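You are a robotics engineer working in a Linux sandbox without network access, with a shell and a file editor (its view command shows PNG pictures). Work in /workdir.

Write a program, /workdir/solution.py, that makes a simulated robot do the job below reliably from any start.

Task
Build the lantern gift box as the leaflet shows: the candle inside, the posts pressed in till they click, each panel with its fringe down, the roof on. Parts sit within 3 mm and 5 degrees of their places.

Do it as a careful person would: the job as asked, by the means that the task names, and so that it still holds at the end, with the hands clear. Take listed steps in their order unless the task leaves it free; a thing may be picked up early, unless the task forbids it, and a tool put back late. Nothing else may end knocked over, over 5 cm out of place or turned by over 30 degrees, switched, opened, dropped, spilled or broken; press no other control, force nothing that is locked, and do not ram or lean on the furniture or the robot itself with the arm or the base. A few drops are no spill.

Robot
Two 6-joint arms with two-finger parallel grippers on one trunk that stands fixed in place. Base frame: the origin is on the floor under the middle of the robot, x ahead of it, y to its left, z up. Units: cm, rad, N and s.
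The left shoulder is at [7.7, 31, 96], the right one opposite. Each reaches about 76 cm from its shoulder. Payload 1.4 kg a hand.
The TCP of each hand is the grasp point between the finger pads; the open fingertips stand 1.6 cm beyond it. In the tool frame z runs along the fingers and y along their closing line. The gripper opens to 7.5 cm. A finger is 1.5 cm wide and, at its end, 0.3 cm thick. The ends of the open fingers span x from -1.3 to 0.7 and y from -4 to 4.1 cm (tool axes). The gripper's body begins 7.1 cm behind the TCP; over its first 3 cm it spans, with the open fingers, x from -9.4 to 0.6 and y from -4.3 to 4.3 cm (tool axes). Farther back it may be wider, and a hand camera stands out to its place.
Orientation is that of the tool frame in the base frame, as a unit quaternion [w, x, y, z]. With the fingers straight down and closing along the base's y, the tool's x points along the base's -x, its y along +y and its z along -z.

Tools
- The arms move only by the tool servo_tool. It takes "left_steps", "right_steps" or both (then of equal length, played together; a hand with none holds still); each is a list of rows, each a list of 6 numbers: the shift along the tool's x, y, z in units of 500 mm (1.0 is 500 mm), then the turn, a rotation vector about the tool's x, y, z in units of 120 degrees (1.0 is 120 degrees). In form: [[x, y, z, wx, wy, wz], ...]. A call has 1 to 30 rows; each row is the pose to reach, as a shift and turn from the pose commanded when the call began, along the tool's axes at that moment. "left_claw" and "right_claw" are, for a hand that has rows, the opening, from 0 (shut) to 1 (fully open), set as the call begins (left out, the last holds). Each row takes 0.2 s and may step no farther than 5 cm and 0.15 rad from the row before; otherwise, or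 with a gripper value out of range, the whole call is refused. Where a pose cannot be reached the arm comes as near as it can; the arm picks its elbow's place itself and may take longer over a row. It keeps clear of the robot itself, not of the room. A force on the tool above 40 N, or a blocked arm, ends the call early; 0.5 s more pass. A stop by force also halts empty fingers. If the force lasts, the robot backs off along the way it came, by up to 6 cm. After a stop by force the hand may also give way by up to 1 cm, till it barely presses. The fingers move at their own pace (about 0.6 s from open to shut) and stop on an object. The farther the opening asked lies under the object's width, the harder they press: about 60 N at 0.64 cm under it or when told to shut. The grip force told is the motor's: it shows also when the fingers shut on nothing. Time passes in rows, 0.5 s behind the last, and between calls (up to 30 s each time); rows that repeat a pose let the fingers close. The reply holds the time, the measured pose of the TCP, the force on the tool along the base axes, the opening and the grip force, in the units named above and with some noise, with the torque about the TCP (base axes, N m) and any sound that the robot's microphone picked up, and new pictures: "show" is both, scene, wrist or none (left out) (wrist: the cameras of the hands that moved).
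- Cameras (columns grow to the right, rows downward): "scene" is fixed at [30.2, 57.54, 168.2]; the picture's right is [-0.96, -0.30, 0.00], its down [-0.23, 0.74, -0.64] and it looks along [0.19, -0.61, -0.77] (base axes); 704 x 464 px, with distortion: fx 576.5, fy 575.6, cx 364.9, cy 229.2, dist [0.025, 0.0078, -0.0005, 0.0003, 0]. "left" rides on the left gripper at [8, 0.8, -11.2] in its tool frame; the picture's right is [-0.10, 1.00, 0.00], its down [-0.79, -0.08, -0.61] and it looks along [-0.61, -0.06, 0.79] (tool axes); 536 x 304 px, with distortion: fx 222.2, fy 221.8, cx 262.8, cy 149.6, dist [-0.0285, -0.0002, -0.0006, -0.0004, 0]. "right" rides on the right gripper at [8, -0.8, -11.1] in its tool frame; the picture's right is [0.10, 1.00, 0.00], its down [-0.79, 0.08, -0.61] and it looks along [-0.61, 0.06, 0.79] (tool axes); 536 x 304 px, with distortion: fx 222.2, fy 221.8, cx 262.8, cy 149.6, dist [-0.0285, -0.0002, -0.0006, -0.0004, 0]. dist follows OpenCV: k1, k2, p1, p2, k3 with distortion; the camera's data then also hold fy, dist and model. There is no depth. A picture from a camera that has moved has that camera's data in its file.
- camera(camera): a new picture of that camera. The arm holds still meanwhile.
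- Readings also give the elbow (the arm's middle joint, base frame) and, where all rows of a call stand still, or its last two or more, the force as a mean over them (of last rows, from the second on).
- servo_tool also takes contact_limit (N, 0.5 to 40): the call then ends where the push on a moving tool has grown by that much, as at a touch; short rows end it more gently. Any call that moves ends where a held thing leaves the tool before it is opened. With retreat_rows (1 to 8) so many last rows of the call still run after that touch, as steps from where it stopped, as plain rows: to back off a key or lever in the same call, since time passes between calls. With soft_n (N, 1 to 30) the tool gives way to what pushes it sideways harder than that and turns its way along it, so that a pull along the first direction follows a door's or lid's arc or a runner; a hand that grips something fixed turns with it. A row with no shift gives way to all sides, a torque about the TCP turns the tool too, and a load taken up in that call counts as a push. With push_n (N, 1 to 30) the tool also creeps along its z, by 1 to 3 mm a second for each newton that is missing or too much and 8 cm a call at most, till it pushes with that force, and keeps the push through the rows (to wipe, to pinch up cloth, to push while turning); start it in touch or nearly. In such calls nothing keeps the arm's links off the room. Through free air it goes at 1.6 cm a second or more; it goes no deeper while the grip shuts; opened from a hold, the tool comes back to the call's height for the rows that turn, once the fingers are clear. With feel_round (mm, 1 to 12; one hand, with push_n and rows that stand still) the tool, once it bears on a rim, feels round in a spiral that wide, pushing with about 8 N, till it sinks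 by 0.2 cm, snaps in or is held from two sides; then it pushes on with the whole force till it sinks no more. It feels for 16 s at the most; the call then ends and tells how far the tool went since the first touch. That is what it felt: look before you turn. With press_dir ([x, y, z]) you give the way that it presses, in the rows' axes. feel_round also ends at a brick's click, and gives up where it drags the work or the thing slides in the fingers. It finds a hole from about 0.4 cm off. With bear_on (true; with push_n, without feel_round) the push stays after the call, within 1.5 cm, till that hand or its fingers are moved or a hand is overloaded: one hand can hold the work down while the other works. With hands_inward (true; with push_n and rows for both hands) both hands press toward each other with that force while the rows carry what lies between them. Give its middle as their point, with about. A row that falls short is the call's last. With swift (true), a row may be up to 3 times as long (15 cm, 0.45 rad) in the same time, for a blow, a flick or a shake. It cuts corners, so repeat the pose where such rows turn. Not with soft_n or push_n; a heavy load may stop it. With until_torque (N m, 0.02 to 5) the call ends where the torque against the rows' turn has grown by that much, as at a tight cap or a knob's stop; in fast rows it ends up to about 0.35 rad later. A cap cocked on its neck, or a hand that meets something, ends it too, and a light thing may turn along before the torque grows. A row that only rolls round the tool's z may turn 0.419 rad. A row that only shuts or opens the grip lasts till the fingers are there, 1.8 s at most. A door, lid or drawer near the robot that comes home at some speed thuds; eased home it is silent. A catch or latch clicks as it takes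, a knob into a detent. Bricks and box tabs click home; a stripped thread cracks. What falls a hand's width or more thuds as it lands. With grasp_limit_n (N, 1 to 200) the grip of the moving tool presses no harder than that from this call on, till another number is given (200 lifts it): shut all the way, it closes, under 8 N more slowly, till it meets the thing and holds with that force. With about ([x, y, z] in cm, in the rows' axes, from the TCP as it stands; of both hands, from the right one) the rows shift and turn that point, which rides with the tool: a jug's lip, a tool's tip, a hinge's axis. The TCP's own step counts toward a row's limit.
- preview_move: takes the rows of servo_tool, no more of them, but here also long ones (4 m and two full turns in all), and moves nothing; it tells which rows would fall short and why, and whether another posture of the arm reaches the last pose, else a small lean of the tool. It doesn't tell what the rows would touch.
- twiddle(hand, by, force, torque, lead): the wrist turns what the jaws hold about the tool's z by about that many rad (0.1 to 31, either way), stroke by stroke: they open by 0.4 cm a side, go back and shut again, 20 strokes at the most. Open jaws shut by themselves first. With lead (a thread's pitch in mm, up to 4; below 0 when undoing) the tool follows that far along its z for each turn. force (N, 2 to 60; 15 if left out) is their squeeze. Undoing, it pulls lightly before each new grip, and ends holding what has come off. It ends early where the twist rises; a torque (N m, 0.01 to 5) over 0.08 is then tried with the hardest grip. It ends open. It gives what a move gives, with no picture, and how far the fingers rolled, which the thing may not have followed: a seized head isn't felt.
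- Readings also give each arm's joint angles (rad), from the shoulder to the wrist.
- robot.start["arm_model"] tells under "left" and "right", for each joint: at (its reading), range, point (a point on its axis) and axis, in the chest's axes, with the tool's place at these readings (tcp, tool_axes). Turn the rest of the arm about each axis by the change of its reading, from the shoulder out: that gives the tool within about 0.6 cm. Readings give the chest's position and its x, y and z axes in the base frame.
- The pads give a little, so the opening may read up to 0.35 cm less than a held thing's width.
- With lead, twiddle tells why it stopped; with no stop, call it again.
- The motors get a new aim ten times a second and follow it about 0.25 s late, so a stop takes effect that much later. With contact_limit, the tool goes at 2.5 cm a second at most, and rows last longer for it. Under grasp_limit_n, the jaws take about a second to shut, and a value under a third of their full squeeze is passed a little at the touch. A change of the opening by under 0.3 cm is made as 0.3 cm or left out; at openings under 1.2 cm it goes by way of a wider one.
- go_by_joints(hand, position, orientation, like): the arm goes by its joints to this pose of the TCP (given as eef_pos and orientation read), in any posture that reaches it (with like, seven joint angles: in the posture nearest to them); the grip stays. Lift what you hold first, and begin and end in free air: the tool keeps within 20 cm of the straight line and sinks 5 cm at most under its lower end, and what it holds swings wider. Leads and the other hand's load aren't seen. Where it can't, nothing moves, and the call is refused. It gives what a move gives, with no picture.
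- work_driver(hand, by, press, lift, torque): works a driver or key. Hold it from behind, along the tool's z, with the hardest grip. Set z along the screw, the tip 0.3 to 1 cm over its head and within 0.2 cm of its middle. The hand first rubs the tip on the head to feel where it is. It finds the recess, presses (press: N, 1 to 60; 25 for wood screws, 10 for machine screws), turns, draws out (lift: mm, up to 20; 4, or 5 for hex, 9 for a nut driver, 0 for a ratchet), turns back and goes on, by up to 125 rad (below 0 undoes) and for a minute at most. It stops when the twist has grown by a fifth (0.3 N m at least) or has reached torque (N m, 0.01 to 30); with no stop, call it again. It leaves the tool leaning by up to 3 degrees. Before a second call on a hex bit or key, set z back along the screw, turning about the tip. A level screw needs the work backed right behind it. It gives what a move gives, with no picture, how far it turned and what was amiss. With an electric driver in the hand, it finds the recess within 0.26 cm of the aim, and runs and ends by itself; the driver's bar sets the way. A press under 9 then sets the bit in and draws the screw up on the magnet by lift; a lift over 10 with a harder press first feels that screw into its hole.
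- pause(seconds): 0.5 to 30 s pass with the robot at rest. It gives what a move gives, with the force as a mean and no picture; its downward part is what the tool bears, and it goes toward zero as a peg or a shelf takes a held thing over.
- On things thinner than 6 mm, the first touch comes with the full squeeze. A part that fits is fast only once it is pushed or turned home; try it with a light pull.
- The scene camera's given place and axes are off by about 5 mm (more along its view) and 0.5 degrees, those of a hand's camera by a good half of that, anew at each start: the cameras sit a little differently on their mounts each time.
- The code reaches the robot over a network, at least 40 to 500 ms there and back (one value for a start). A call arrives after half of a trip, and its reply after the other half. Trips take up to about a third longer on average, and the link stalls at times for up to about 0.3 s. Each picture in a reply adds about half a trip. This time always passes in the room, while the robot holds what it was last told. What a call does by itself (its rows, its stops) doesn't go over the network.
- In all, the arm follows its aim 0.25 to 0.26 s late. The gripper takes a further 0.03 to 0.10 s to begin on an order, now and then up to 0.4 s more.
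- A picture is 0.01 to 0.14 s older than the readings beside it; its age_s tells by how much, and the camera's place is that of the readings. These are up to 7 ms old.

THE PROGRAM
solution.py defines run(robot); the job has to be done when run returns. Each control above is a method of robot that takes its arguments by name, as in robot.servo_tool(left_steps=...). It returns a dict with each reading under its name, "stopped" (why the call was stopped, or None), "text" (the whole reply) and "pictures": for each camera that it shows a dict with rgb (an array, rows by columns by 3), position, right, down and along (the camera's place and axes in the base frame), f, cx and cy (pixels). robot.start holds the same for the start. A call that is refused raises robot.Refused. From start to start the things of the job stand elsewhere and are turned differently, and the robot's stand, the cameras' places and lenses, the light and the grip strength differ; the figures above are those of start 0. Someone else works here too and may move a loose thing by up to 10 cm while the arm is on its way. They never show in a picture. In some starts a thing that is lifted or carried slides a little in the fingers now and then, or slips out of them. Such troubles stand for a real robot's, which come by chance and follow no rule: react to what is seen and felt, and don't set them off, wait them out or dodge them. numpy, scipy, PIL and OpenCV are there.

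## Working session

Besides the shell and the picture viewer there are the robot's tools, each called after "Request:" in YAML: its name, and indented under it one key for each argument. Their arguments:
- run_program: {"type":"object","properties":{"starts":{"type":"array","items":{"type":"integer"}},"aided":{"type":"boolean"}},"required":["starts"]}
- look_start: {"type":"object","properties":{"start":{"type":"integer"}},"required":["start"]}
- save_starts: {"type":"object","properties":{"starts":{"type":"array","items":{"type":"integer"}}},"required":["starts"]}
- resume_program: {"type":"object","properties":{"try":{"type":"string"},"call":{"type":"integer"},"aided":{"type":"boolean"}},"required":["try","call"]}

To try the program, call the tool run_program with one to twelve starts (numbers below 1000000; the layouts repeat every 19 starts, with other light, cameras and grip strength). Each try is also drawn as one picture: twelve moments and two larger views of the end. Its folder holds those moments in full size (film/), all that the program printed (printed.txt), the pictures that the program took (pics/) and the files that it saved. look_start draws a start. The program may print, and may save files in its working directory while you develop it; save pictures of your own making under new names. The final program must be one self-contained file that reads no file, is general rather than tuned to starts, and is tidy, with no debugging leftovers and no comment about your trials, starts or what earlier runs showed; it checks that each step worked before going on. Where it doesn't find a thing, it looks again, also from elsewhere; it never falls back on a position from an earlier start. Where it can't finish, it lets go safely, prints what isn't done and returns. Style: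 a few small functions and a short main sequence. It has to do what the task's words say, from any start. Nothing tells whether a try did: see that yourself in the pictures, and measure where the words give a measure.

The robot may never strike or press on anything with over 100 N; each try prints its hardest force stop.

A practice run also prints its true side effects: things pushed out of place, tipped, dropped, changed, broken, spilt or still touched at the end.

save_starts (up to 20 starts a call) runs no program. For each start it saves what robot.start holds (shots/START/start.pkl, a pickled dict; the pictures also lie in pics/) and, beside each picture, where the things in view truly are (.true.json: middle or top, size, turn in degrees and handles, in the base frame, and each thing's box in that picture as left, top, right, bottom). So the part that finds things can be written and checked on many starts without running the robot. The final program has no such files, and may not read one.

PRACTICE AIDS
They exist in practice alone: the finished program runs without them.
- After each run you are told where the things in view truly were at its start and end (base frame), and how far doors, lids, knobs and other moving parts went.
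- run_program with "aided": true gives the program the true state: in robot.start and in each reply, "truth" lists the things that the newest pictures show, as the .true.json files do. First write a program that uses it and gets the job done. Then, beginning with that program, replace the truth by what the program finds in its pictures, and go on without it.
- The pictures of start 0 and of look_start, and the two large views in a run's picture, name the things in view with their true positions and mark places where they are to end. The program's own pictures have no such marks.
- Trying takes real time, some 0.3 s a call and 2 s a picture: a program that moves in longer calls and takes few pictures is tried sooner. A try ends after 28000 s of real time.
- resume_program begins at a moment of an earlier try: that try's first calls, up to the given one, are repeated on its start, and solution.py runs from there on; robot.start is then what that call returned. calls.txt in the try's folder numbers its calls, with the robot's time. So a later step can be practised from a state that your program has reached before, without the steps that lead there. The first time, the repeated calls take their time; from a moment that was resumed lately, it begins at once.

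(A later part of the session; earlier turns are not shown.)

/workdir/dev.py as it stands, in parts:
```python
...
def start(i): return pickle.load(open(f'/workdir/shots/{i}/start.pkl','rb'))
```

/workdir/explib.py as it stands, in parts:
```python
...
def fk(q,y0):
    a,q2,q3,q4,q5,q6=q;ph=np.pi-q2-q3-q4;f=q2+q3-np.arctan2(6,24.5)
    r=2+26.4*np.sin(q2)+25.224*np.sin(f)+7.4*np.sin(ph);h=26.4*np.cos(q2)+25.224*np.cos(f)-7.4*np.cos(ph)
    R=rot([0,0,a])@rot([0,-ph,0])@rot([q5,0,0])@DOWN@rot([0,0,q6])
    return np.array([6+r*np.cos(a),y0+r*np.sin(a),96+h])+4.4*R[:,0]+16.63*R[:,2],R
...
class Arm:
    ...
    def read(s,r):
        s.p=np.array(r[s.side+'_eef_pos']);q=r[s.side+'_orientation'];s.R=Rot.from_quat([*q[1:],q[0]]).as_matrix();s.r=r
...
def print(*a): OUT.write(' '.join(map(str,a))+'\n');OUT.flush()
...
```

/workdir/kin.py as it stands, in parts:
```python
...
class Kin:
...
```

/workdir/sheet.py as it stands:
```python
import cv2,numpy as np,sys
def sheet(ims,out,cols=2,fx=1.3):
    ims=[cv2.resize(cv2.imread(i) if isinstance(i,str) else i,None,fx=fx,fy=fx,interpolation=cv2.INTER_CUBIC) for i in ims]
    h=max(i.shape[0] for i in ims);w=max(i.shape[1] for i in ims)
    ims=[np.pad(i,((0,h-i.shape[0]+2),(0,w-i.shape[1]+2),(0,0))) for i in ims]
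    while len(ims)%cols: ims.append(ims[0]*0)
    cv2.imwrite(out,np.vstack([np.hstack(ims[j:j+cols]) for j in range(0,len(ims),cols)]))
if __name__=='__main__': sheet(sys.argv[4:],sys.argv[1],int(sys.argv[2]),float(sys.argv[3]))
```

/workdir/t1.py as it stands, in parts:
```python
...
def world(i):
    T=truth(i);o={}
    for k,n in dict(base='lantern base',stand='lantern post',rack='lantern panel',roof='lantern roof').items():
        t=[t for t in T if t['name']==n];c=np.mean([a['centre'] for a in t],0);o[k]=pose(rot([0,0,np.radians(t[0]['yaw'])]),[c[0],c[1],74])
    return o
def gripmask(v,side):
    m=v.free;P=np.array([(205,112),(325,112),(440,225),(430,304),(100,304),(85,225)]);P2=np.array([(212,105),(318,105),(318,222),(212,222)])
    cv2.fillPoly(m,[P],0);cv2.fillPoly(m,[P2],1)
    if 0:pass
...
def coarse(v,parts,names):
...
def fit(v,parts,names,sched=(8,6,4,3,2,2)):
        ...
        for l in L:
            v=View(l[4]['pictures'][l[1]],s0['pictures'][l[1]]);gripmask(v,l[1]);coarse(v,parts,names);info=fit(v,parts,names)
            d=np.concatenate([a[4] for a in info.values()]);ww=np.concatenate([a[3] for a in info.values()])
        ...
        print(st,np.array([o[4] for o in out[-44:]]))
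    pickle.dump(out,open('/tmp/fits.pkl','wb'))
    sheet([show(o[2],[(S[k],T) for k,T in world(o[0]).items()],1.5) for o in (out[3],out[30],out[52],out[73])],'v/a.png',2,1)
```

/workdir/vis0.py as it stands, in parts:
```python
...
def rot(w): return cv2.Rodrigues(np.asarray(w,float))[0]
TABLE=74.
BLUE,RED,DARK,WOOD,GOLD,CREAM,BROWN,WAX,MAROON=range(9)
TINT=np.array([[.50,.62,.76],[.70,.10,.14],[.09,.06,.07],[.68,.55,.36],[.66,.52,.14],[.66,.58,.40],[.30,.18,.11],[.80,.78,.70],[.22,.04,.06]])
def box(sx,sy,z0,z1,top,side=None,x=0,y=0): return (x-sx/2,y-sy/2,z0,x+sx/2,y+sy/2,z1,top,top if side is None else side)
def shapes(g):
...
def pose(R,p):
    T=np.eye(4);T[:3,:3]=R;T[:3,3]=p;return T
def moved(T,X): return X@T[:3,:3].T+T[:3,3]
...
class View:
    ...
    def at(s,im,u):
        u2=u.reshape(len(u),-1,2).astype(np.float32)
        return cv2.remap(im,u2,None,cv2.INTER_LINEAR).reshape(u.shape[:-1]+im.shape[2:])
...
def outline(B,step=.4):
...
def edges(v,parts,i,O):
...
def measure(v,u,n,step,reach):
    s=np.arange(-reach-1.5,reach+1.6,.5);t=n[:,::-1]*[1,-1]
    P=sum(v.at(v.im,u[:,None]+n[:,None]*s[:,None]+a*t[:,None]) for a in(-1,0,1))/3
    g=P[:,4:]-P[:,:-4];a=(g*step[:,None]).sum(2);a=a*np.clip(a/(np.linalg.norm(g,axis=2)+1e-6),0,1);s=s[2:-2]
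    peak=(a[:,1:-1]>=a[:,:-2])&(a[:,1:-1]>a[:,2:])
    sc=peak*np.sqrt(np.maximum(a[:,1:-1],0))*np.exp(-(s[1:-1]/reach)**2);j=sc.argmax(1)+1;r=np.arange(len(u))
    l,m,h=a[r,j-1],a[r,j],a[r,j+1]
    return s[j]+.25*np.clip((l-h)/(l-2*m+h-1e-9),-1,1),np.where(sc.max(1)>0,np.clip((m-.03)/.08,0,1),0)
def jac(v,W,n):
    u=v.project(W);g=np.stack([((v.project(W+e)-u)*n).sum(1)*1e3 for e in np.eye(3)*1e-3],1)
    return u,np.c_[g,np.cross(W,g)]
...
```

View /workdir/v/a.png

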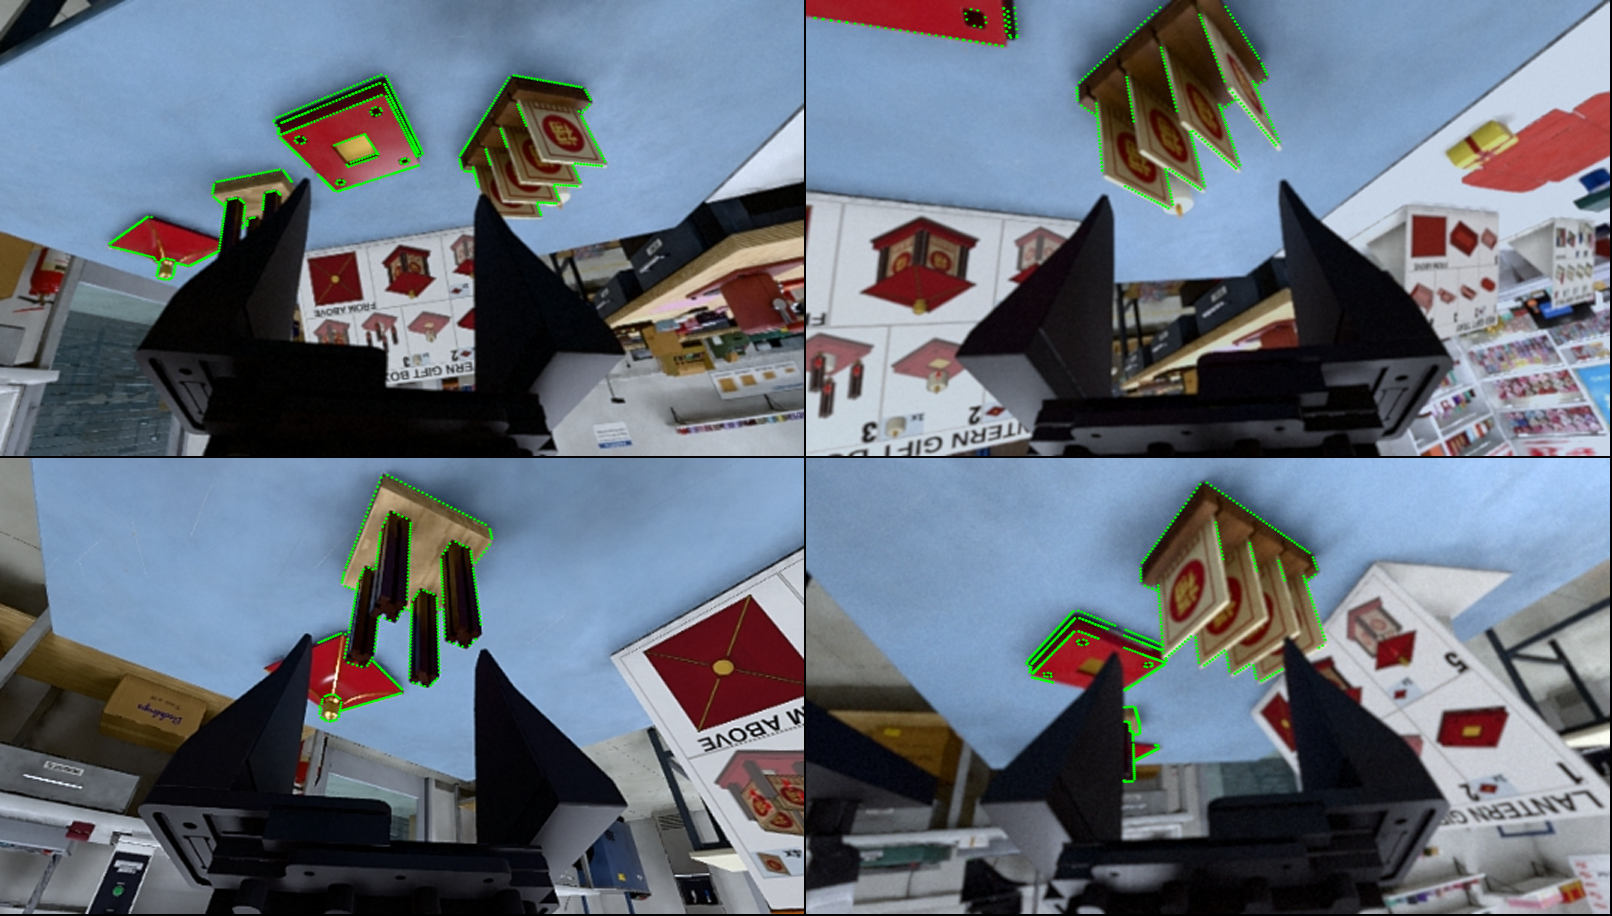

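```bash
cd /workdir; cat > ba.py <<'E'
from t1 import *
import t1,lg
out=[o for o in pickle.load(open('/tmp/fits.pkl','rb')) if o[4]>.7]
W={st:world(st) for st in(0,3,10)};names=list(W[0])
for l in lg.log(3)[:9]:
    v=View(l[4]['pictures']['left'],start(0)['pictures']['left']);gripmask(v,'left');parts=[(S[k],W[0][k]) for k in names]
    if l[0]!='b': continue
    coarse(v,parts,names);out.append((0,l,v,fit(v,parts,names),1))
gk=list(G);ng=len(gk);N=len(out);oo=N*6;og=oo+36;ob=og+ng;n=ob+9;bias=np.zeros(9);step=.3917
for it in range(5):
    S=shapes(G);O={k:outline(v,step) for k,v in S.items()};dO=[]
    for p in gk:
        S2=shapes({**G,p:G[p]+1e-7});dO.append({k:(outline(S2[k],step)[0]-O[k][0])*1e7 if len(outline(S2[k],step)[0])==len(O[k][0]) else O[k][0]*0 for k in S})
    H=np.zeros((n,n));b=np.zeros(n);res=[]
    for m,(st,l,v,_,_) in enumerate(out):
        parts=[(S[k],W[st][k]) for k in names];c=v.T[:3,3]
        for i,k in enumerate(names):
            e=edges(v,parts,i,O[k])
            if not e: continue
            T=W[st][k];X=moved(T,O[k][0][e[0]]);u,Jm=jac(v,X,e[1]);d,w=measure(v,u,e[1],e[2],2)
            Jb=np.eye(9)[e[3][:,0]]-np.eye(9)[e[3][:,1]];d=d-Jb@bias
            res.append(np.c_[d,w,e[3],d*0+i]);w=w/(1+(d/.4)**2);g=Jm[:,:3]
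            Jf=np.c_[-g,-np.cross(X-c,g),g[:,:2],np.cross(X-T[:3,3],g)[:,2],np.stack([(g*(q[k][e[0]]@T[:3,:3].T)).sum(1) for q in dO],1),Jb]
            I=np.r_[m*6+np.arange(6),oo+(0,3,10).index(st)*12+i*3+np.arange(3),og+np.arange(ng+9)]
            H[np.ix_(I,I)]+=Jf.T*w@Jf;b[I]+=Jf.T*w@d
    pr=np.r_[np.tile([.1,.1,.1,100,100,100],N),np.tile([1e3,1e3,1e4],12),np.ones(ng)*10,1e8,np.ones(8)]
    x=np.linalg.solve(H+np.diag(pr),b)
    for m,o in enumerate(out): o[2].T=pose(rot(x[m*6+3:m*6+6])@o[2].T[:3,:3],o[2].T[:3,3]+x[m*6:m*6+3])
    for a,st in enumerate((0,3,10)):
        for i,k in enumerate(names):
            y=x[oo+a*12+i*3:][:3];T=W[st][k];W[st][k]=pose(rot([0,0,y[2]])@T[:3,:3],T[:3,3]+[y[0],y[1],0])
    for i,p in enumerate(gk):G[p]+=x[og+i]
    bias+=x[ob:];res=np.vstack(res);ok=res[:,1]>.3
    print(np.median(abs(res[ok,0])),{k:round(float(v),2) for k,v in G.items()},bias)
pickle.dump((out,W,G),open('/tmp/ba.pkl','wb'))
E
time python3 ba.py | tail -2
cat > ka.py <<'E'
from dev import *
from vis0 import *
from scipy.optimize import least_squares
out,W,G=pickle.load(open('/tmp/ba.pkl','rb'))
def tw(P,A): return np.c_[np.cross(P,A),A]
for st in (0,3,10):
  for side in('left','right'):
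    s0=start(st);K=Kin(s0['arm_model'][side]);rows=[];ys=[]
    for o in out:
        if o[0]!=st or o[1][1]!=side or len(o[3])<2:continue
        v=o[2];q=np.array(o[1][4][side+'_joint angles'])[J];p,R,P,A=K.fk(q);c=v.T0[:3,3]
        y=np.r_[v.T[:3,3]-c,Rot.from_matrix(v.T[:3,:3]@v.T0[:3,:3].T).as_rotvec()]
        Jj=np.c_[np.cross(A,c-P),A].T
        pts=[(P[1]+P[2])/2,(P[2]+P[3])/2,P[4],p-10*R[:,2]];ms=[1.4,1,.5,.9];own=[1,2,3,5]
        tau=np.array([sum(m*9.81*np.cross(x-P[j],[0,0,-1])@A[j]/100 for x,m,k in zip(pts,ms,own) if k>=j) for j in range(6)])
        Jm=np.zeros((6,6));Jm[:3,:3]=R;Jm[3:,3:]=R
        Jw=np.eye(6);Jw[:3,3:]=np.cross(np.eye(3),c-[6,0,96]).T
        rows.append(np.c_[Jj,Jm,(Jj*tau)[:,1:5],Jw]);ys.append(y)
    A_=np.array(rows);Y=np.array(ys);wt=np.array([1,1,1,30,30,30.])/.1
    print(st,side,len(Y),'raw mean',Y.mean(0)*[1,1,1,57,57,57],'sd',Y.std(0)*[1,1,1,57,57,57])
    for name,sig in(('off',[.05]*6+[.3]*3+[.005]*3+[1e-6]*4+[1e-6]*6),('off+flex',[.05]*6+[.3]*3+[.005]*3+[.02]*4+[1e-6]*6),('all',[.05]*6+[.3]*3+[.05]*3+[.02]*4+[.5]*3+[.02]*3)):
        M=(A_*wt[:,None]).reshape(-1,22);x=np.linalg.solve(M.T@M+np.diag(1/np.array(sig)**2),M.T@(Y*wt).ravel());r=Y-A_@x
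        print('  ',name,'res',r.std(0)*[1,1,1,57,57,57],'q',x[:6]*57.3,'m',x[6:9],x[9:12]*57.3,'fl',x[12:16]*57.3,*(['w',x[16:19],x[19:]*57.3] if name=='all' else []))
E
python3 ka.py
```

```text
0.17572040400340383 {'top': 12.66, 'rec': 4.4, 'pl': 0.86, 'fl': 1.63, 'so': 1.19, 'sp': 4.62, 'pw': 1.84, 'p0': 2.25, 'p1': 12.15, 'pp': 2.81, 'rl': 14.0, 'nw': 8.15, 'n1': 10.36, 'np': 3.72, 'rw': 14.0, 'r0': 0.62, 'r1': 1.25, 'rim': 12.68} [ 0.   -0.36 -0.64 -0.18 -0.24 -0.25 -0.39  0.   -0.53]
0.1699144830345359 {'top': 12.66, 'rec': 4.4, 'pl': 0.88, 'fl': 1.62, 'so': 1.2, 'sp': 4.62, 'pw': 1.84, 'p0': 2.25, 'p1': 12.16, 'pp': 2.81, 'rl': 14.01, 'nw': 8.15, 'n1': 10.37, 'np': 3.72, 'rw': 14.01, 'r0': 0.64, 'r1': 1.26, 'rim': 12.72} [ 0.   -0.36 -0.65 -0.17 -0.25 -0.25 -0.38  0.   -0.55]
0 left 28 raw mean [-0.07 -0.05 -0.1   0.5  -1.48 -0.18] sd [0.21 0.17 0.25 0.26 0.27 0.15]
   off res [0.07 0.15 0.19 0.29 0.16 0.12] q [ 0.57 -0.49  0.62 -1.22  0.95  0.02] m [0.19 0.17 0.03] [-0.36  0.12 -0.03] fl [ 0. -0.  0.  0.]
   off+flex res [0.07 0.15 0.13 0.26 0.19 0.12] q [ 0.58 -1.64  0.68 -1.13  0.95  0.02] m [0.23 0.17 0.19] [-0.37  0.14 -0.02] fl [ 0.12 -0.07  0.8   0.17]
   all res [0.06 0.08 0.11 0.15 0.17 0.11] q [ 0.78  0.84 -1.22 -1.3   0.59 -1.08] m [0.05 0.08 0.05] [-0.17  0.36 -0.83] fl [0.06 0.15 0.5  0.11] w [-0.27  0.01  0.12] [-0.16 -1.09  0.63]
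0 right 20 raw mean [-0.66  0.15  0.01  1.05 -3.62  3.24] sd [0.53 0.53 0.29 1.23 1.15 0.19]
   off res [0.29 0.55 0.3  0.3  0.24 0.13] q [ 0.93 -2.14  3.64 -5.32 -0.36 -2.31] m [ 0.45  0.27 -0.7 ] [ 0.41 -0.06 -0.23] fl [ 0. -0. -0.  0.]
   off+flex res [0.3  0.56 0.19 0.31 0.28 0.13] q [ 0.94 -3.69  7.52 -5.35 -0.35 -2.3 ] m [ 0.5   0.26 -0.51] [ 0.42  0.1  -0.23] fl [ 0.16 -0.82  1.04  0.47]
   all res [0.06 0.09 0.07 0.09 0.12 0.1 ] q [ 1.77  0.2   1.49 -4.32 -0.79 -2.83] m [ 0.14 -0.14  0.02] [ 0.11  0.4  -0.63] fl [ 0.05 -0.32  0.89  0.58] w [-0.8   0.14  0.29] [ 0.02 -0.89 -1.92]
3 left 18 raw mean [ 0.2   0.64  0.27  1.05  2.42 -1.14] sd [0.25 0.17 0.27 1.11 0.34 0.12]
   off res [0.12 0.17 0.21 0.33 0.18 0.08] q [-0.68  1.74 -3.06  4.06 -0.45 -1.78] m [0.15 0.09 0.06] [ 0.1   0.14 -0.01] fl [-0.  0.  0. -0.]
   off+flex res [0.13 0.18 0.16 0.29 0.17 0.1 ] q [-0.67  2.79 -5.24  4.12 -0.45 -1.78] m [ 0.09  0.09 -0.04] [ 0.13 -0.14 -0.01] fl [-0.1   0.46 -0.6  -1.51]
   all res [0.05 0.07 0.07 0.11 0.09 0.07] q [-1.15  1.32 -0.21  1.78 -0.67 -1.11] m [ 0.27  0.06 -0.17] [-0.05  0.53  0.25] fl [0.02 0.11 0.47 0.43] w [0.39 0.14 0.53] [-0.28 -1.3  -0.88]
3 right 18 raw mean [ 1.05 -0.38  0.29 -3.78  4.7   1.35] sd [0.38 0.72 0.48 2.23 1.12 0.21]
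   off res [0.3  0.84 0.34 0.22 0.61 0.09] q [-0.22  4.15 -6.25  8.15  1.52 -2.15] m [-0.44 -0.14  0.43] [-0.17  0.21  0.14] fl [-0.  0.  0.  0.]
   off+flex res [0.29 0.84 0.3  0.21 0.6  0.09] q [ -0.24   4.25 -16.11   8.54   1.53  -2.16] m [-0.45 -0.11  0.41] [-0.22  0.26  0.13] fl [-0.01  1.97 -1.29  0.23]
   all res [0.18 0.11 0.2  0.16 0.5  0.11] q [-2.27 -1.74 -1.08  8.63  1.2  -0.98] m [ 0.16 -0.08  0.27] [-0.08  0.44 -0.25] fl [ 0.17 -0.27  0.29  1.35] w [ 1.13  0.21 -1.41] [-0.42 -0.32  2.74]
10 left 22 raw mean [-0.57 -0.35  0.01  1.75 -1.94  1.98] sd [0.16 0.22 0.39 0.78 0.89 0.42]
   off res [0.11 0.19 0.24 0.16 0.15 0.17] q [ 1.35 -1.45  1.77 -1.78  3.02  2.71] m [0.21 0.44 0.  ] [-0.08 -0.04 -0.08] fl [ 0. -0. -0. -0.]
   off+flex res [0.1  0.2  0.14 0.16 0.17 0.17] q [ 1.35 -2.52  5.15 -1.78  3.02  2.71] m [0.25 0.45 0.22] [-0.09  0.1  -0.08] fl [ 0.1  -0.73  1.26  0.36]
   all res [0.07 0.08 0.09 0.14 0.13 0.16] q [ 1.7  -0.52 -2.38 -0.82  3.17  0.25] m [ 0.07  0.11 -0.01] [ 0.    0.1  -2.07] fl [0.06 0.37 0.06 0.08] w [-0.39 -0.22 -0.21] [-0.27 -0.17  0.79]
10 right 19 raw mean [ 0.16  0.2   0.18 -1.56 -1.32 -0.  ] sd [0.16 0.21 0.39 0.28 0.7  0.21]
   off res [0.14 0.13 0.18 0.27 0.25 0.11] q [ 0.75  0.03  0.05 -0.41  2.3   0.05] m [-0.22 -0.18 -0.13] [-0.03 -0.19  0.03] fl [0. 0. 0. 0.]
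   off+flex res [0.13 0.13 0.16 0.23 0.21 0.12] q [ 0.75 -1.31 -2.31 -0.25  2.29  0.06] m [-0.18 -0.18 -0.04] [-0.05  0.05  0.03] fl [ 0.12  0.46 -0.29  1.45]
   all res [0.09 0.1  0.15 0.14 0.18 0.12] q [ 0.53 -0.28 -1.3  -1.    1.92 -0.85] m [-0.07 -0.09  0.25] [-0.24  0.15  0.81] fl [ 0.05  0.41 -0.23  1.28] w [-0.06  0.18  0.49] [-0.15 -0.67 -0.07]
real	0m22.744s
user	0m21.805s
sys	0m0.791s
```

```bash
cd /workdir; python3 - <<'E'
s=open('vis0.py').read()
s=s.replace("""    l,m,h=a[r,j-1],a[r,j],a[r,j+1]
    return s[j]+.25*np.clip((l-h)/(l-2*m+h-1e-9),-1,1),np.where(sc.max(1)>0,np.clip((m-.03)/.08,0,1),0)""",
"""    m=a[r,j];w=np.where(sc.max(1)>0,np.clip((m-.03)/.08,0,1),0);d=s[j]
    k=np.arange(-3,3.1,.5);ker=k*np.exp(-k*k/(2*SIG**2))
    for _ in range(2):
        P=sum(v.at(v.lin,u[:,None]+n[:,None]*(d[:,None]+np.arange(-3.5,3.6,.5))[...,None]+a*t[:,None]) for a in(-1,0,1))
        g=np.stack([np.einsum('k,nkc->nc',ker,P[:,i:i+13]) for i in range(3)],1);l,m,h=(g*g[:,1:2]).sum(2).T
        d=d+np.clip(.25*(h-l)/np.maximum(2*m-l-h,1e-9),-.6,.6)
    return d,w""")
s=s.replace("        s.free=","        s.lin=s.im**GAMMA\n        s.free=").replace("TABLE=74.","TABLE=74.\nimport os\nGAMMA=float(os.environ.get('GAMMA',2.2));SIG=float(os.environ.get('SIG',.8))")
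open('vis0.py','w').write(s)
s=open('ba.py').read()
s=s.replace("gk=list(G)","for o in out:o[2].lin=o[2].im**GAMMA\nG.update(top=12.66,rec=4.4,pl=.86,fl=1.63,so=1.19,sp=4.62,p0=2.25,r1=1.25,rim=12.6)\ngk=list(G)")
open('ba.py','w').write(s)
E
for g in 1 1.6 2.2; do GAMMA=$g python3 ba.py | tail -1; done
python3 - <<'E'
s=open('/workdir/ka.py').read()
a=s.index("    for name,sig in");b=s.index("        M=(A_")
s=s[:a]+"    e=1e-6\n    for name,sig in(('o+t',[.05]*6+[.3]*3+[.005]*3+[e]*4+[1]*3+[e]*3),('o+t+f',[.05]*6+[.3]*3+[.005]*3+[.005]*4+[1]*3+[e]*3),('o+t+f+r',[.05]*6+[.3]*3+[.005]*3+[.005]*4+[1]*3+[.01]*3),('all',[.05]*6+[.3]*3+[.05]*3+[.005]*4+[1]*3+[.01]*3)):\n"+s[b:].replace("if name=='all' else []","")
s=s.replace("    print(st,side,","    0 and print(st,side,").replace("np.cross(np.eye(3),c-[6,0,96])","np.cross(np.eye(3),c-P[0])").replace("'res',","")
open('/workdir/ka.py','w').write(s)
E
python3 ka.py | tr -s ' '
```

```text
0.1675695479618303 {'top': 12.66, 'rec': 4.41, 'pl': 0.95, 'fl': 1.64, 'so': 1.18, 'sp': 4.62, 'pw': 1.83, 'p0': 2.25, 'p1': 12.14, 'pp': 2.81, 'rl': 14.0, 'nw': 8.2, 'n1': 10.22, 'np': 3.71, 'rw': 14.08, 'r0': 1.03, 'r1': 1.25, 'rim': 12.95} [ 0.   -0.39 -0.58 -0.07 -0.37 -0.37 -0.4   0.   -0.54]
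0.1462610655757272 {'top': 12.65, 'rec': 4.4, 'pl': 1.0, 'fl': 1.65, 'so': 1.21, 'sp': 4.62, 'pw': 1.83, 'p0': 2.23, 'p1': 12.14, 'pp': 2.81, 'rl': 13.99, 'nw': 8.19, 'n1': 10.21, 'np': 3.72, 'rw': 14.09, 'r0': 1.24, 'r1': 1.25, 'rim': 13.35} [ 0.   -0.16 -0.27  0.03 -0.3  -0.21 -0.16  0.   -0.21]
0.14464636224117852 {'top': 12.64, 'rec': 4.4, 'pl': 1.04, 'fl': 1.66, 'so': 1.23, 'sp': 4.62, 'pw': 1.82, 'p0': 2.22, 'p1': 12.13, 'pp': 2.8, 'rl': 13.98, 'nw': 8.18, 'n1': 10.2, 'np': 3.72, 'rw': 14.05, 'r0': 1.28, 'r1': 1.28, 'rim': 13.46} [ 0.   -0.01 -0.03  0.11 -0.22 -0.09  0.02  0.    0.04]
 o+t [0.07 0.08 0.15 0.27 0.17 0.13] q [ 0.09 0.57 -0.28 -1.46 0.84 -0.46] m [0. 0.22 0.03] [-0.3 0.16 -0.05] fl [0. 0. 0. 0.] w [-0.69 -0.06 0.19] [ 0. -0. -0.]
 o+t+f [0.06 0.08 0.15 0.25 0.17 0.13] q [ 0.11 -0.02 -0.76 -1.4 0.84 -0.44] m [0.04 0.22 0.1 ] [-0.31 0.17 -0.04] fl [0.05 0.1 0.35 0.13] w [-0.63 -0.08 0.16] [ 0. -0. -0.]
 o+t+f+r [0.06 0.07 0.14 0.14 0.19 0.12] q [ 0.11 0.77 -0.85 -1.56 0.58 -0.35] m [0.02 0.21 0.11] [-0.26 0.33 -0.05] fl [0.05 0.15 0.29 0.04] w [-0.52 -0.03 0.17] [-0.19 -0.95 -0. ]
 all [0.06 0.07 0.14 0.14 0.19 0.12] q [ 0.12 0.77 -0.87 -1.57 0.57 -1.09] m [0.03 0.05 0.11] [-0.27 0.34 -0.8 ] fl [0.05 0.15 0.28 0.06] w [-0.52 -0.03 0.17] [-0.2 -0.97 -0. ]
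 o+t [0.07 0.1 0.12 0.28 0.16 0.12] q [ 0.01 0.12 0.16 -4.27 -0.39 -3.4 ] m [ 0.1 0.01 -0.02] [ 0.2 0.04 -0.04] fl [ 0. -0. 0. -0.] w [-1.82 0.14 0.42] [-0. -0. 0.]
 o+t+f [0.07 0.11 0.11 0.28 0.16 0.12] q [ 0.01 -0.21 0.25 -4.21 -0.39 -3.41] m [ 0.11 0.01 -0.01] [ 0.19 0.05 -0.04] fl [ 0.03 -0.03 0.19 -0.06] w [-1.8 0.15 0.36] [-0. -0. 0.]
 o+t+f+r [0.06 0.1 0.08 0.13 0.13 0.1 ] q [-0.03 0.06 0.69 -4.23 -0.72 -3.35] m [0.11 0.01 0.02] [ 0.15 0.28 -0.04] fl [ 0.05 -0.1 0.28 0.14] w [-1.66 0.12 0.29] [ 0.01 -0.8 -0. ]
 all [0.06 0.1 0.08 0.13 0.12 0.1 ] q [-0.03 0.05 0.66 -4.23 -0.72 -2.72] m [ 0.1 -0.12 0.02] [ 0.15 0.31 -0.68] fl [ 0.05 -0.09 0.28 0.18] w [-1.65 0.12 0.29] [ 0.02 -0.82 -0. ]
 o+t [0.08 0.1 0.12 0.25 0.18 0.1 ] q [-0.17 0.44 1.32 1.1 -0.51 -1.29] m [ 0.36 -0. -0.15] [-0.07 0.02 0.02] fl [-0. 0. 0. -0.] w [0.95 0.13 0.88] [-0. -0. 0.]
 o+t+f [0.08 0.1 0.12 0.24 0.17 0.1 ] q [-0.18 0.82 0.68 1.01 -0.51 -1.3 ] m [ 0.35 -0. -0.12] [-0.06 -0.04 0.02] fl [-0.03 0.13 -0.05 -0.28] w [0.91 0.14 0.97] [-0. -0. 0.]
 o+t+f+r [0.08 0.09 0.09 0.16 0.14 0.09] q [-0.25 1.13 0.45 0.91 -0.72 -1.35] m [ 0.36 -0.01 -0.02] [-0.07 0.25 0.02] fl [0. 0.2 0.1 0.09] w [1. 0.12 1. ] [-0.16 -0.89 0.01]
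 all [0.08 0.09 0.09 0.16 0.14 0.09] q [-0.25 1.12 0.43 0.9 -0.73 -1.03] m [ 0.36 0.06 -0.01] [-0.08 0.27 0.33] fl [0.01 0.2 0.11 0.13] w [1. 0.13 1. ] [-0.17 -0.91 0.01]
 o+t [0.17 0.11 0.23 0.22 0.63 0.12] q [ 0.35 0.22 -2.12 8.21 1.69 -1.48] m [ 0.07 -0.04 -0.02] [-0.07 0.07 -0.01] fl [ 0. -0. -0. 0.] w [ 2.42 0.45 -1.01] [-0. -0. 0.]
 o+t+f [0.18 0.09 0.21 0.18 0.58 0.11] q [ 0.37 -1.85 -2.76 8.67 1.71 -1.45] m [ 0.1 -0.05 0.01] [-0.09 0.23 -0.01] fl [0.18 0.09 0.12 0.34] w [ 2.53 0.49 -1.31] [-0. -0. 0.]
 o+t+f+r [0.18 0.08 0.2 0.17 0.52 0.12] q [ 0.29 -1.64 -1.17 8.65 1.23 -1.37] m [ 0.1 -0.06 -0. ] [-0.14 0.22 -0.01] fl [ 0.16 -0.23 0.11 0.32] w [ 2.58 0.38 -1.32] [-0.5 -0.2 0.01]
 all [0.18 0.08 0.2 0.17 0.52 0.12] q [ 0.29 -1.66 -1.19 8.64 1.23 -1.22] m [ 0.1 -0.09 -0. ] [-0.15 0.24 -0.16] fl [ 0.16 -0.22 0.11 0.35] w [ 2.58 0.38 -1.32] [-0.5 -0.21 0.01]
 o+t [0.05 0.06 0.08 0.16 0.09 0.14] q [ 0.66 -0.07 -0.28 -1.19 3.03 2.06] m [ 0.02 0.52 -0.07] [ 0.07 0.01 -0.12] fl [ 0. 0. 0. -0.] w [-0.86 -0.4 -0.21] [ 0. -0. -0.]
 o+t+f [0.05 0.06 0.08 0.16 0.09 0.14] q [ 0.68 -0.33 -1.01 -1.1 3.03 2.09] m [ 0.03 0.52 -0.02] [ 0.07 0.01 -0.12] fl [ 0.02 0.14 0.03 -0.04] w [-0.83 -0.39 -0.21] [-0. -0. -0.]
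 o+t+f+r [0.05 0.06 0.07 0.14 0.09 0.14] q [ 0.66 -0.12 -1. -1.14 3.03 2.09] m [0.03 0.52 0.02] [ 0.07 0.1 -0.12] fl [0.03 0.15 0.08 0.09] w [-0.79 -0.39 -0.2 ] [-0.09 -0.37 -0.03]
 all [0.05 0.06 0.07 0.14 0.09 0.14] q [ 0.66 -0.12 -1.02 -1.13 3.03 0.16] m [0.06 0.1 0.02] [ 0.07 0.1 -2.05] fl [0.03 0.15 0.08 0.1 ] w [-0.8 -0.39 -0.21] [-0.09 -0.37 -0.03]
 o+t [0.07 0.08 0.09 0.23 0.21 0.1 ] q [ 0.45 -0.11 0.52 -0.68 2.12 -0.28] m [-0.18 -0.2 0.03] [-0.02 -0.22 0.04] fl [0. 0. 0. 0.] w [-0.03 0.24 0.22] [-0. -0. 0.]
 o+t+f [0.07 0.08 0.08 0.21 0.18 0.1 ] q [ 0.47 -1.16 -0.12 -0.62 2.12 -0.25] m [-0.15 -0.19 0.07] [-0.01 -0.15 0.04] fl [0.09 0.14 0.06 0.35] w [0.03 0.24 0.16] [-0. -0. 0.]
 o+t+f+r [0.07 0.08 0.07 0.11 0.17 0.11] q [ 0.44 -0.57 0.19 -0.69 1.92 -0.18] m [-0.16 -0.19 0.05] [-0.09 0.03 0.04] fl [0.06 0.11 0.06 0.28] w [0.15 0.22 0.06] [ 0.03 -0.65 0.02]
 all [0.07 0.08 0.07 0.11 0.17 0.11] q [ 0.44 -0.57 0.19 -0.69 1.92 -0.77] m [-0.16 -0.07 0.05] [-0.1 0.03 0.63] fl [0.06 0.11 0.06 0.29] w [0.15 0.23 0.06] [ 0.04 -0.65 0.02]
```

```bash
cd /workdir && ls && cat explib.py && cat dry.py
```

```text
ba.py
dev.py
dry.py
e.py
explib.py
fr.py
ka.py
kin.py
lg.py
pics
reach.py
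runs
sheet.py
shots
solution.py
start0
t1.py
tab.py
v
vis0.py
import numpy as np, pickle
from scipy.spatial.transform import Rotation as Rot
LOG=[]
def rot(w): return Rot.from_rotvec(w).as_matrix()
DOWN=np.diag([-1.,1,-1])
def ori(psi,th,roll=0): return rot([0,0,np.radians(psi)])@rot([0,-np.radians(th),0])@rot([np.radians(roll),0,0])@DOWN
def ik(p,R,y0):
    W=p-4.4*R[:,0]-16.63*R[:,2]-[6,y0,96]
    a=np.arctan2(W[1],W[0]);Rl=rot([0,0,-a])@R;z=Rl[:,2]
    q5=np.arcsin(z[1]);ph=np.arctan2(z[0],-z[2])
    r=np.hypot(W[0],W[1])-2-7.4*np.sin(ph);h=W[2]+7.4*np.cos(ph)
    D=np.hypot(r,h);l1,l2=26.4,25.224
    e=np.arccos(min(1,(D*D-l1*l1-l2*l2)/(2*l1*l2)));q2=np.arctan2(r,h)-np.arctan2(l2*np.sin(e),l1+l2*np.cos(e))
    q3=e+np.arctan2(6,24.5);q4=np.pi-ph-q2-q3
    M=(rot([0,-ph,0])@rot([q5,0,0])@DOWN).T@Rl;q6=np.arctan2(M[1,0],M[0,0])
    return np.array([a,q2,q3,q4,q5,q6])
def fk(q,y0):
    a,q2,q3,q4,q5,q6=q;ph=np.pi-q2-q3-q4;f=q2+q3-np.arctan2(6,24.5)
    r=2+26.4*np.sin(q2)+25.224*np.sin(f)+7.4*np.sin(ph);h=26.4*np.cos(q2)+25.224*np.cos(f)-7.4*np.cos(ph)
    R=rot([0,0,a])@rot([0,-ph,0])@rot([q5,0,0])@DOWN@rot([0,0,q6])
    return np.array([6+r*np.cos(a),y0+r*np.sin(a),96+h])+4.4*R[:,0]+16.63*R[:,2],R
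def margin(q): return min(1.536-abs(q[3]),1.536-abs(q[4]),2.059-abs(q[5]),q[2]-.4,2.059-q[1],3.05-q[2])
class Arm:
    def __init__(s,robot,side):
        s.robot=robot;s.side=side;s.y0=30 if side=='left' else -30;s.read(robot.start);s.pc=s.p.copy();s.Rc=s.R.copy();s.home=(s.pc,s.Rc)
    def read(s,r):
        s.p=np.array(r[s.side+'_eef_pos']);q=r[s.side+'_orientation'];s.R=Rot.from_quat([*q[1:],q[0]]).as_matrix();s.r=r
    def go(s,p,R=None,claw=None,show=None,hold=0,step=3,tag='',line=None,**kw):
        R=s.Rc if R is None else R;p=np.array(p,float)
        q0,q1=ik(s.pc,s.Rc,s.y0),ik(p,R,s.y0)
        if margin(q1)<0: raise Exception(('UNREACHABLE',tag,p,q1.round(2)))
        d=np.linalg.norm(p-s.pc);w=Rot.from_matrix(s.Rc.T@R).as_rotvec()
        n=int(max(1,np.ceil(d/step),np.ceil(np.linalg.norm(w)/.1)))
        if n+hold>30: n=30-hold
        if line is None: line=np.linalg.norm(w)<.05 and d<16
        P=[(s.pc+(p-s.pc)*t,s.Rc@rot(w*t)) if line else fk(q0+(q1-q0)*t,s.y0) for t in np.arange(1,n+1)/n]
        P+=P[-1:]*hold
        rows=[list(np.r_[s.Rc.T@(a-s.pc)/50,Rot.from_matrix(s.Rc.T@b).as_rotvec()/(2*np.pi/3)]) for a,b in P]
        a={s.side+'_steps':rows,**kw}
        if claw is not None:a[s.side+'_claw']=claw
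        if show:a['show']=show
        r=s.robot.servo_tool(**a);s.pc=p;s.Rc=R;s.read(r)
        LOG.append((tag,s.side,p,R,r))
        print(tag,s.side,'cmd',p.round(2),'err',(s.p-p).round(2),np.degrees(Rot.from_matrix(s.R@R.T).as_rotvec()).round(2),'F',r[s.side+'_ft_force'],'w',r[s.side+'_width'],r['stopped'],r['clock'])
        std=('stopped','text','clock','truth','pictures')
        for k in r:
            if not(k in std or k.startswith(('left_','right_','chest')) or 'allow a turn' in k): print('   >',k,r[k])
        if r['stopped'] or 'push_n' in kw or 'soft_n' in kw or 'reach' in r['text']: s.pc=s.p.copy();s.Rc=s.R.copy()
        return r
    def by(s,d,**kw): return s.go(s.pc+d,**kw)
def look(robot,cam,tag=''):
    r=robot.camera(camera=cam);LOG.append((tag,cam,None,None,r));return r
def up(c,z): return np.array([c[0],c[1],z])
def camgo(A,pos,psi,th,**kw):
    R=ori(psi,th);return A.go(np.array(pos)-8*R[:,0]+11.2*R[:,2]-(.8 if A.side=='left' else -.8)*R[:,1],R,**kw)
OUT=open('out.txt','w')
def print(*a): OUT.write(' '.join(map(str,a))+'\n');OUT.flush()
def run(robot):
    try: main(robot)
    finally: pickle.dump(LOG,open('log.pkl','wb'))
import pickle,numpy as np,sys
exec(open('solution.py').read().replace("'out.txt'","'/tmp/out.txt'").replace("'log.pkl'","'/tmp/log.pkl'"))
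class Fake:
    start=pickle.load(open('shots/0/start.pkl','rb'))
    def servo_tool(s,**k):
        for a in k:
            if a.endswith('steps'):
                r=np.vstack([np.zeros(6),k[a]]);d=np.diff(r,axis=0)
                assert np.linalg.norm(d[:,:3],axis=1).max()*50<5 and np.linalg.norm(d[:,3:],axis=1).max()*2.09<.15
        return s.start
    def camera(s,**k): return s.start
run(Fake())
```

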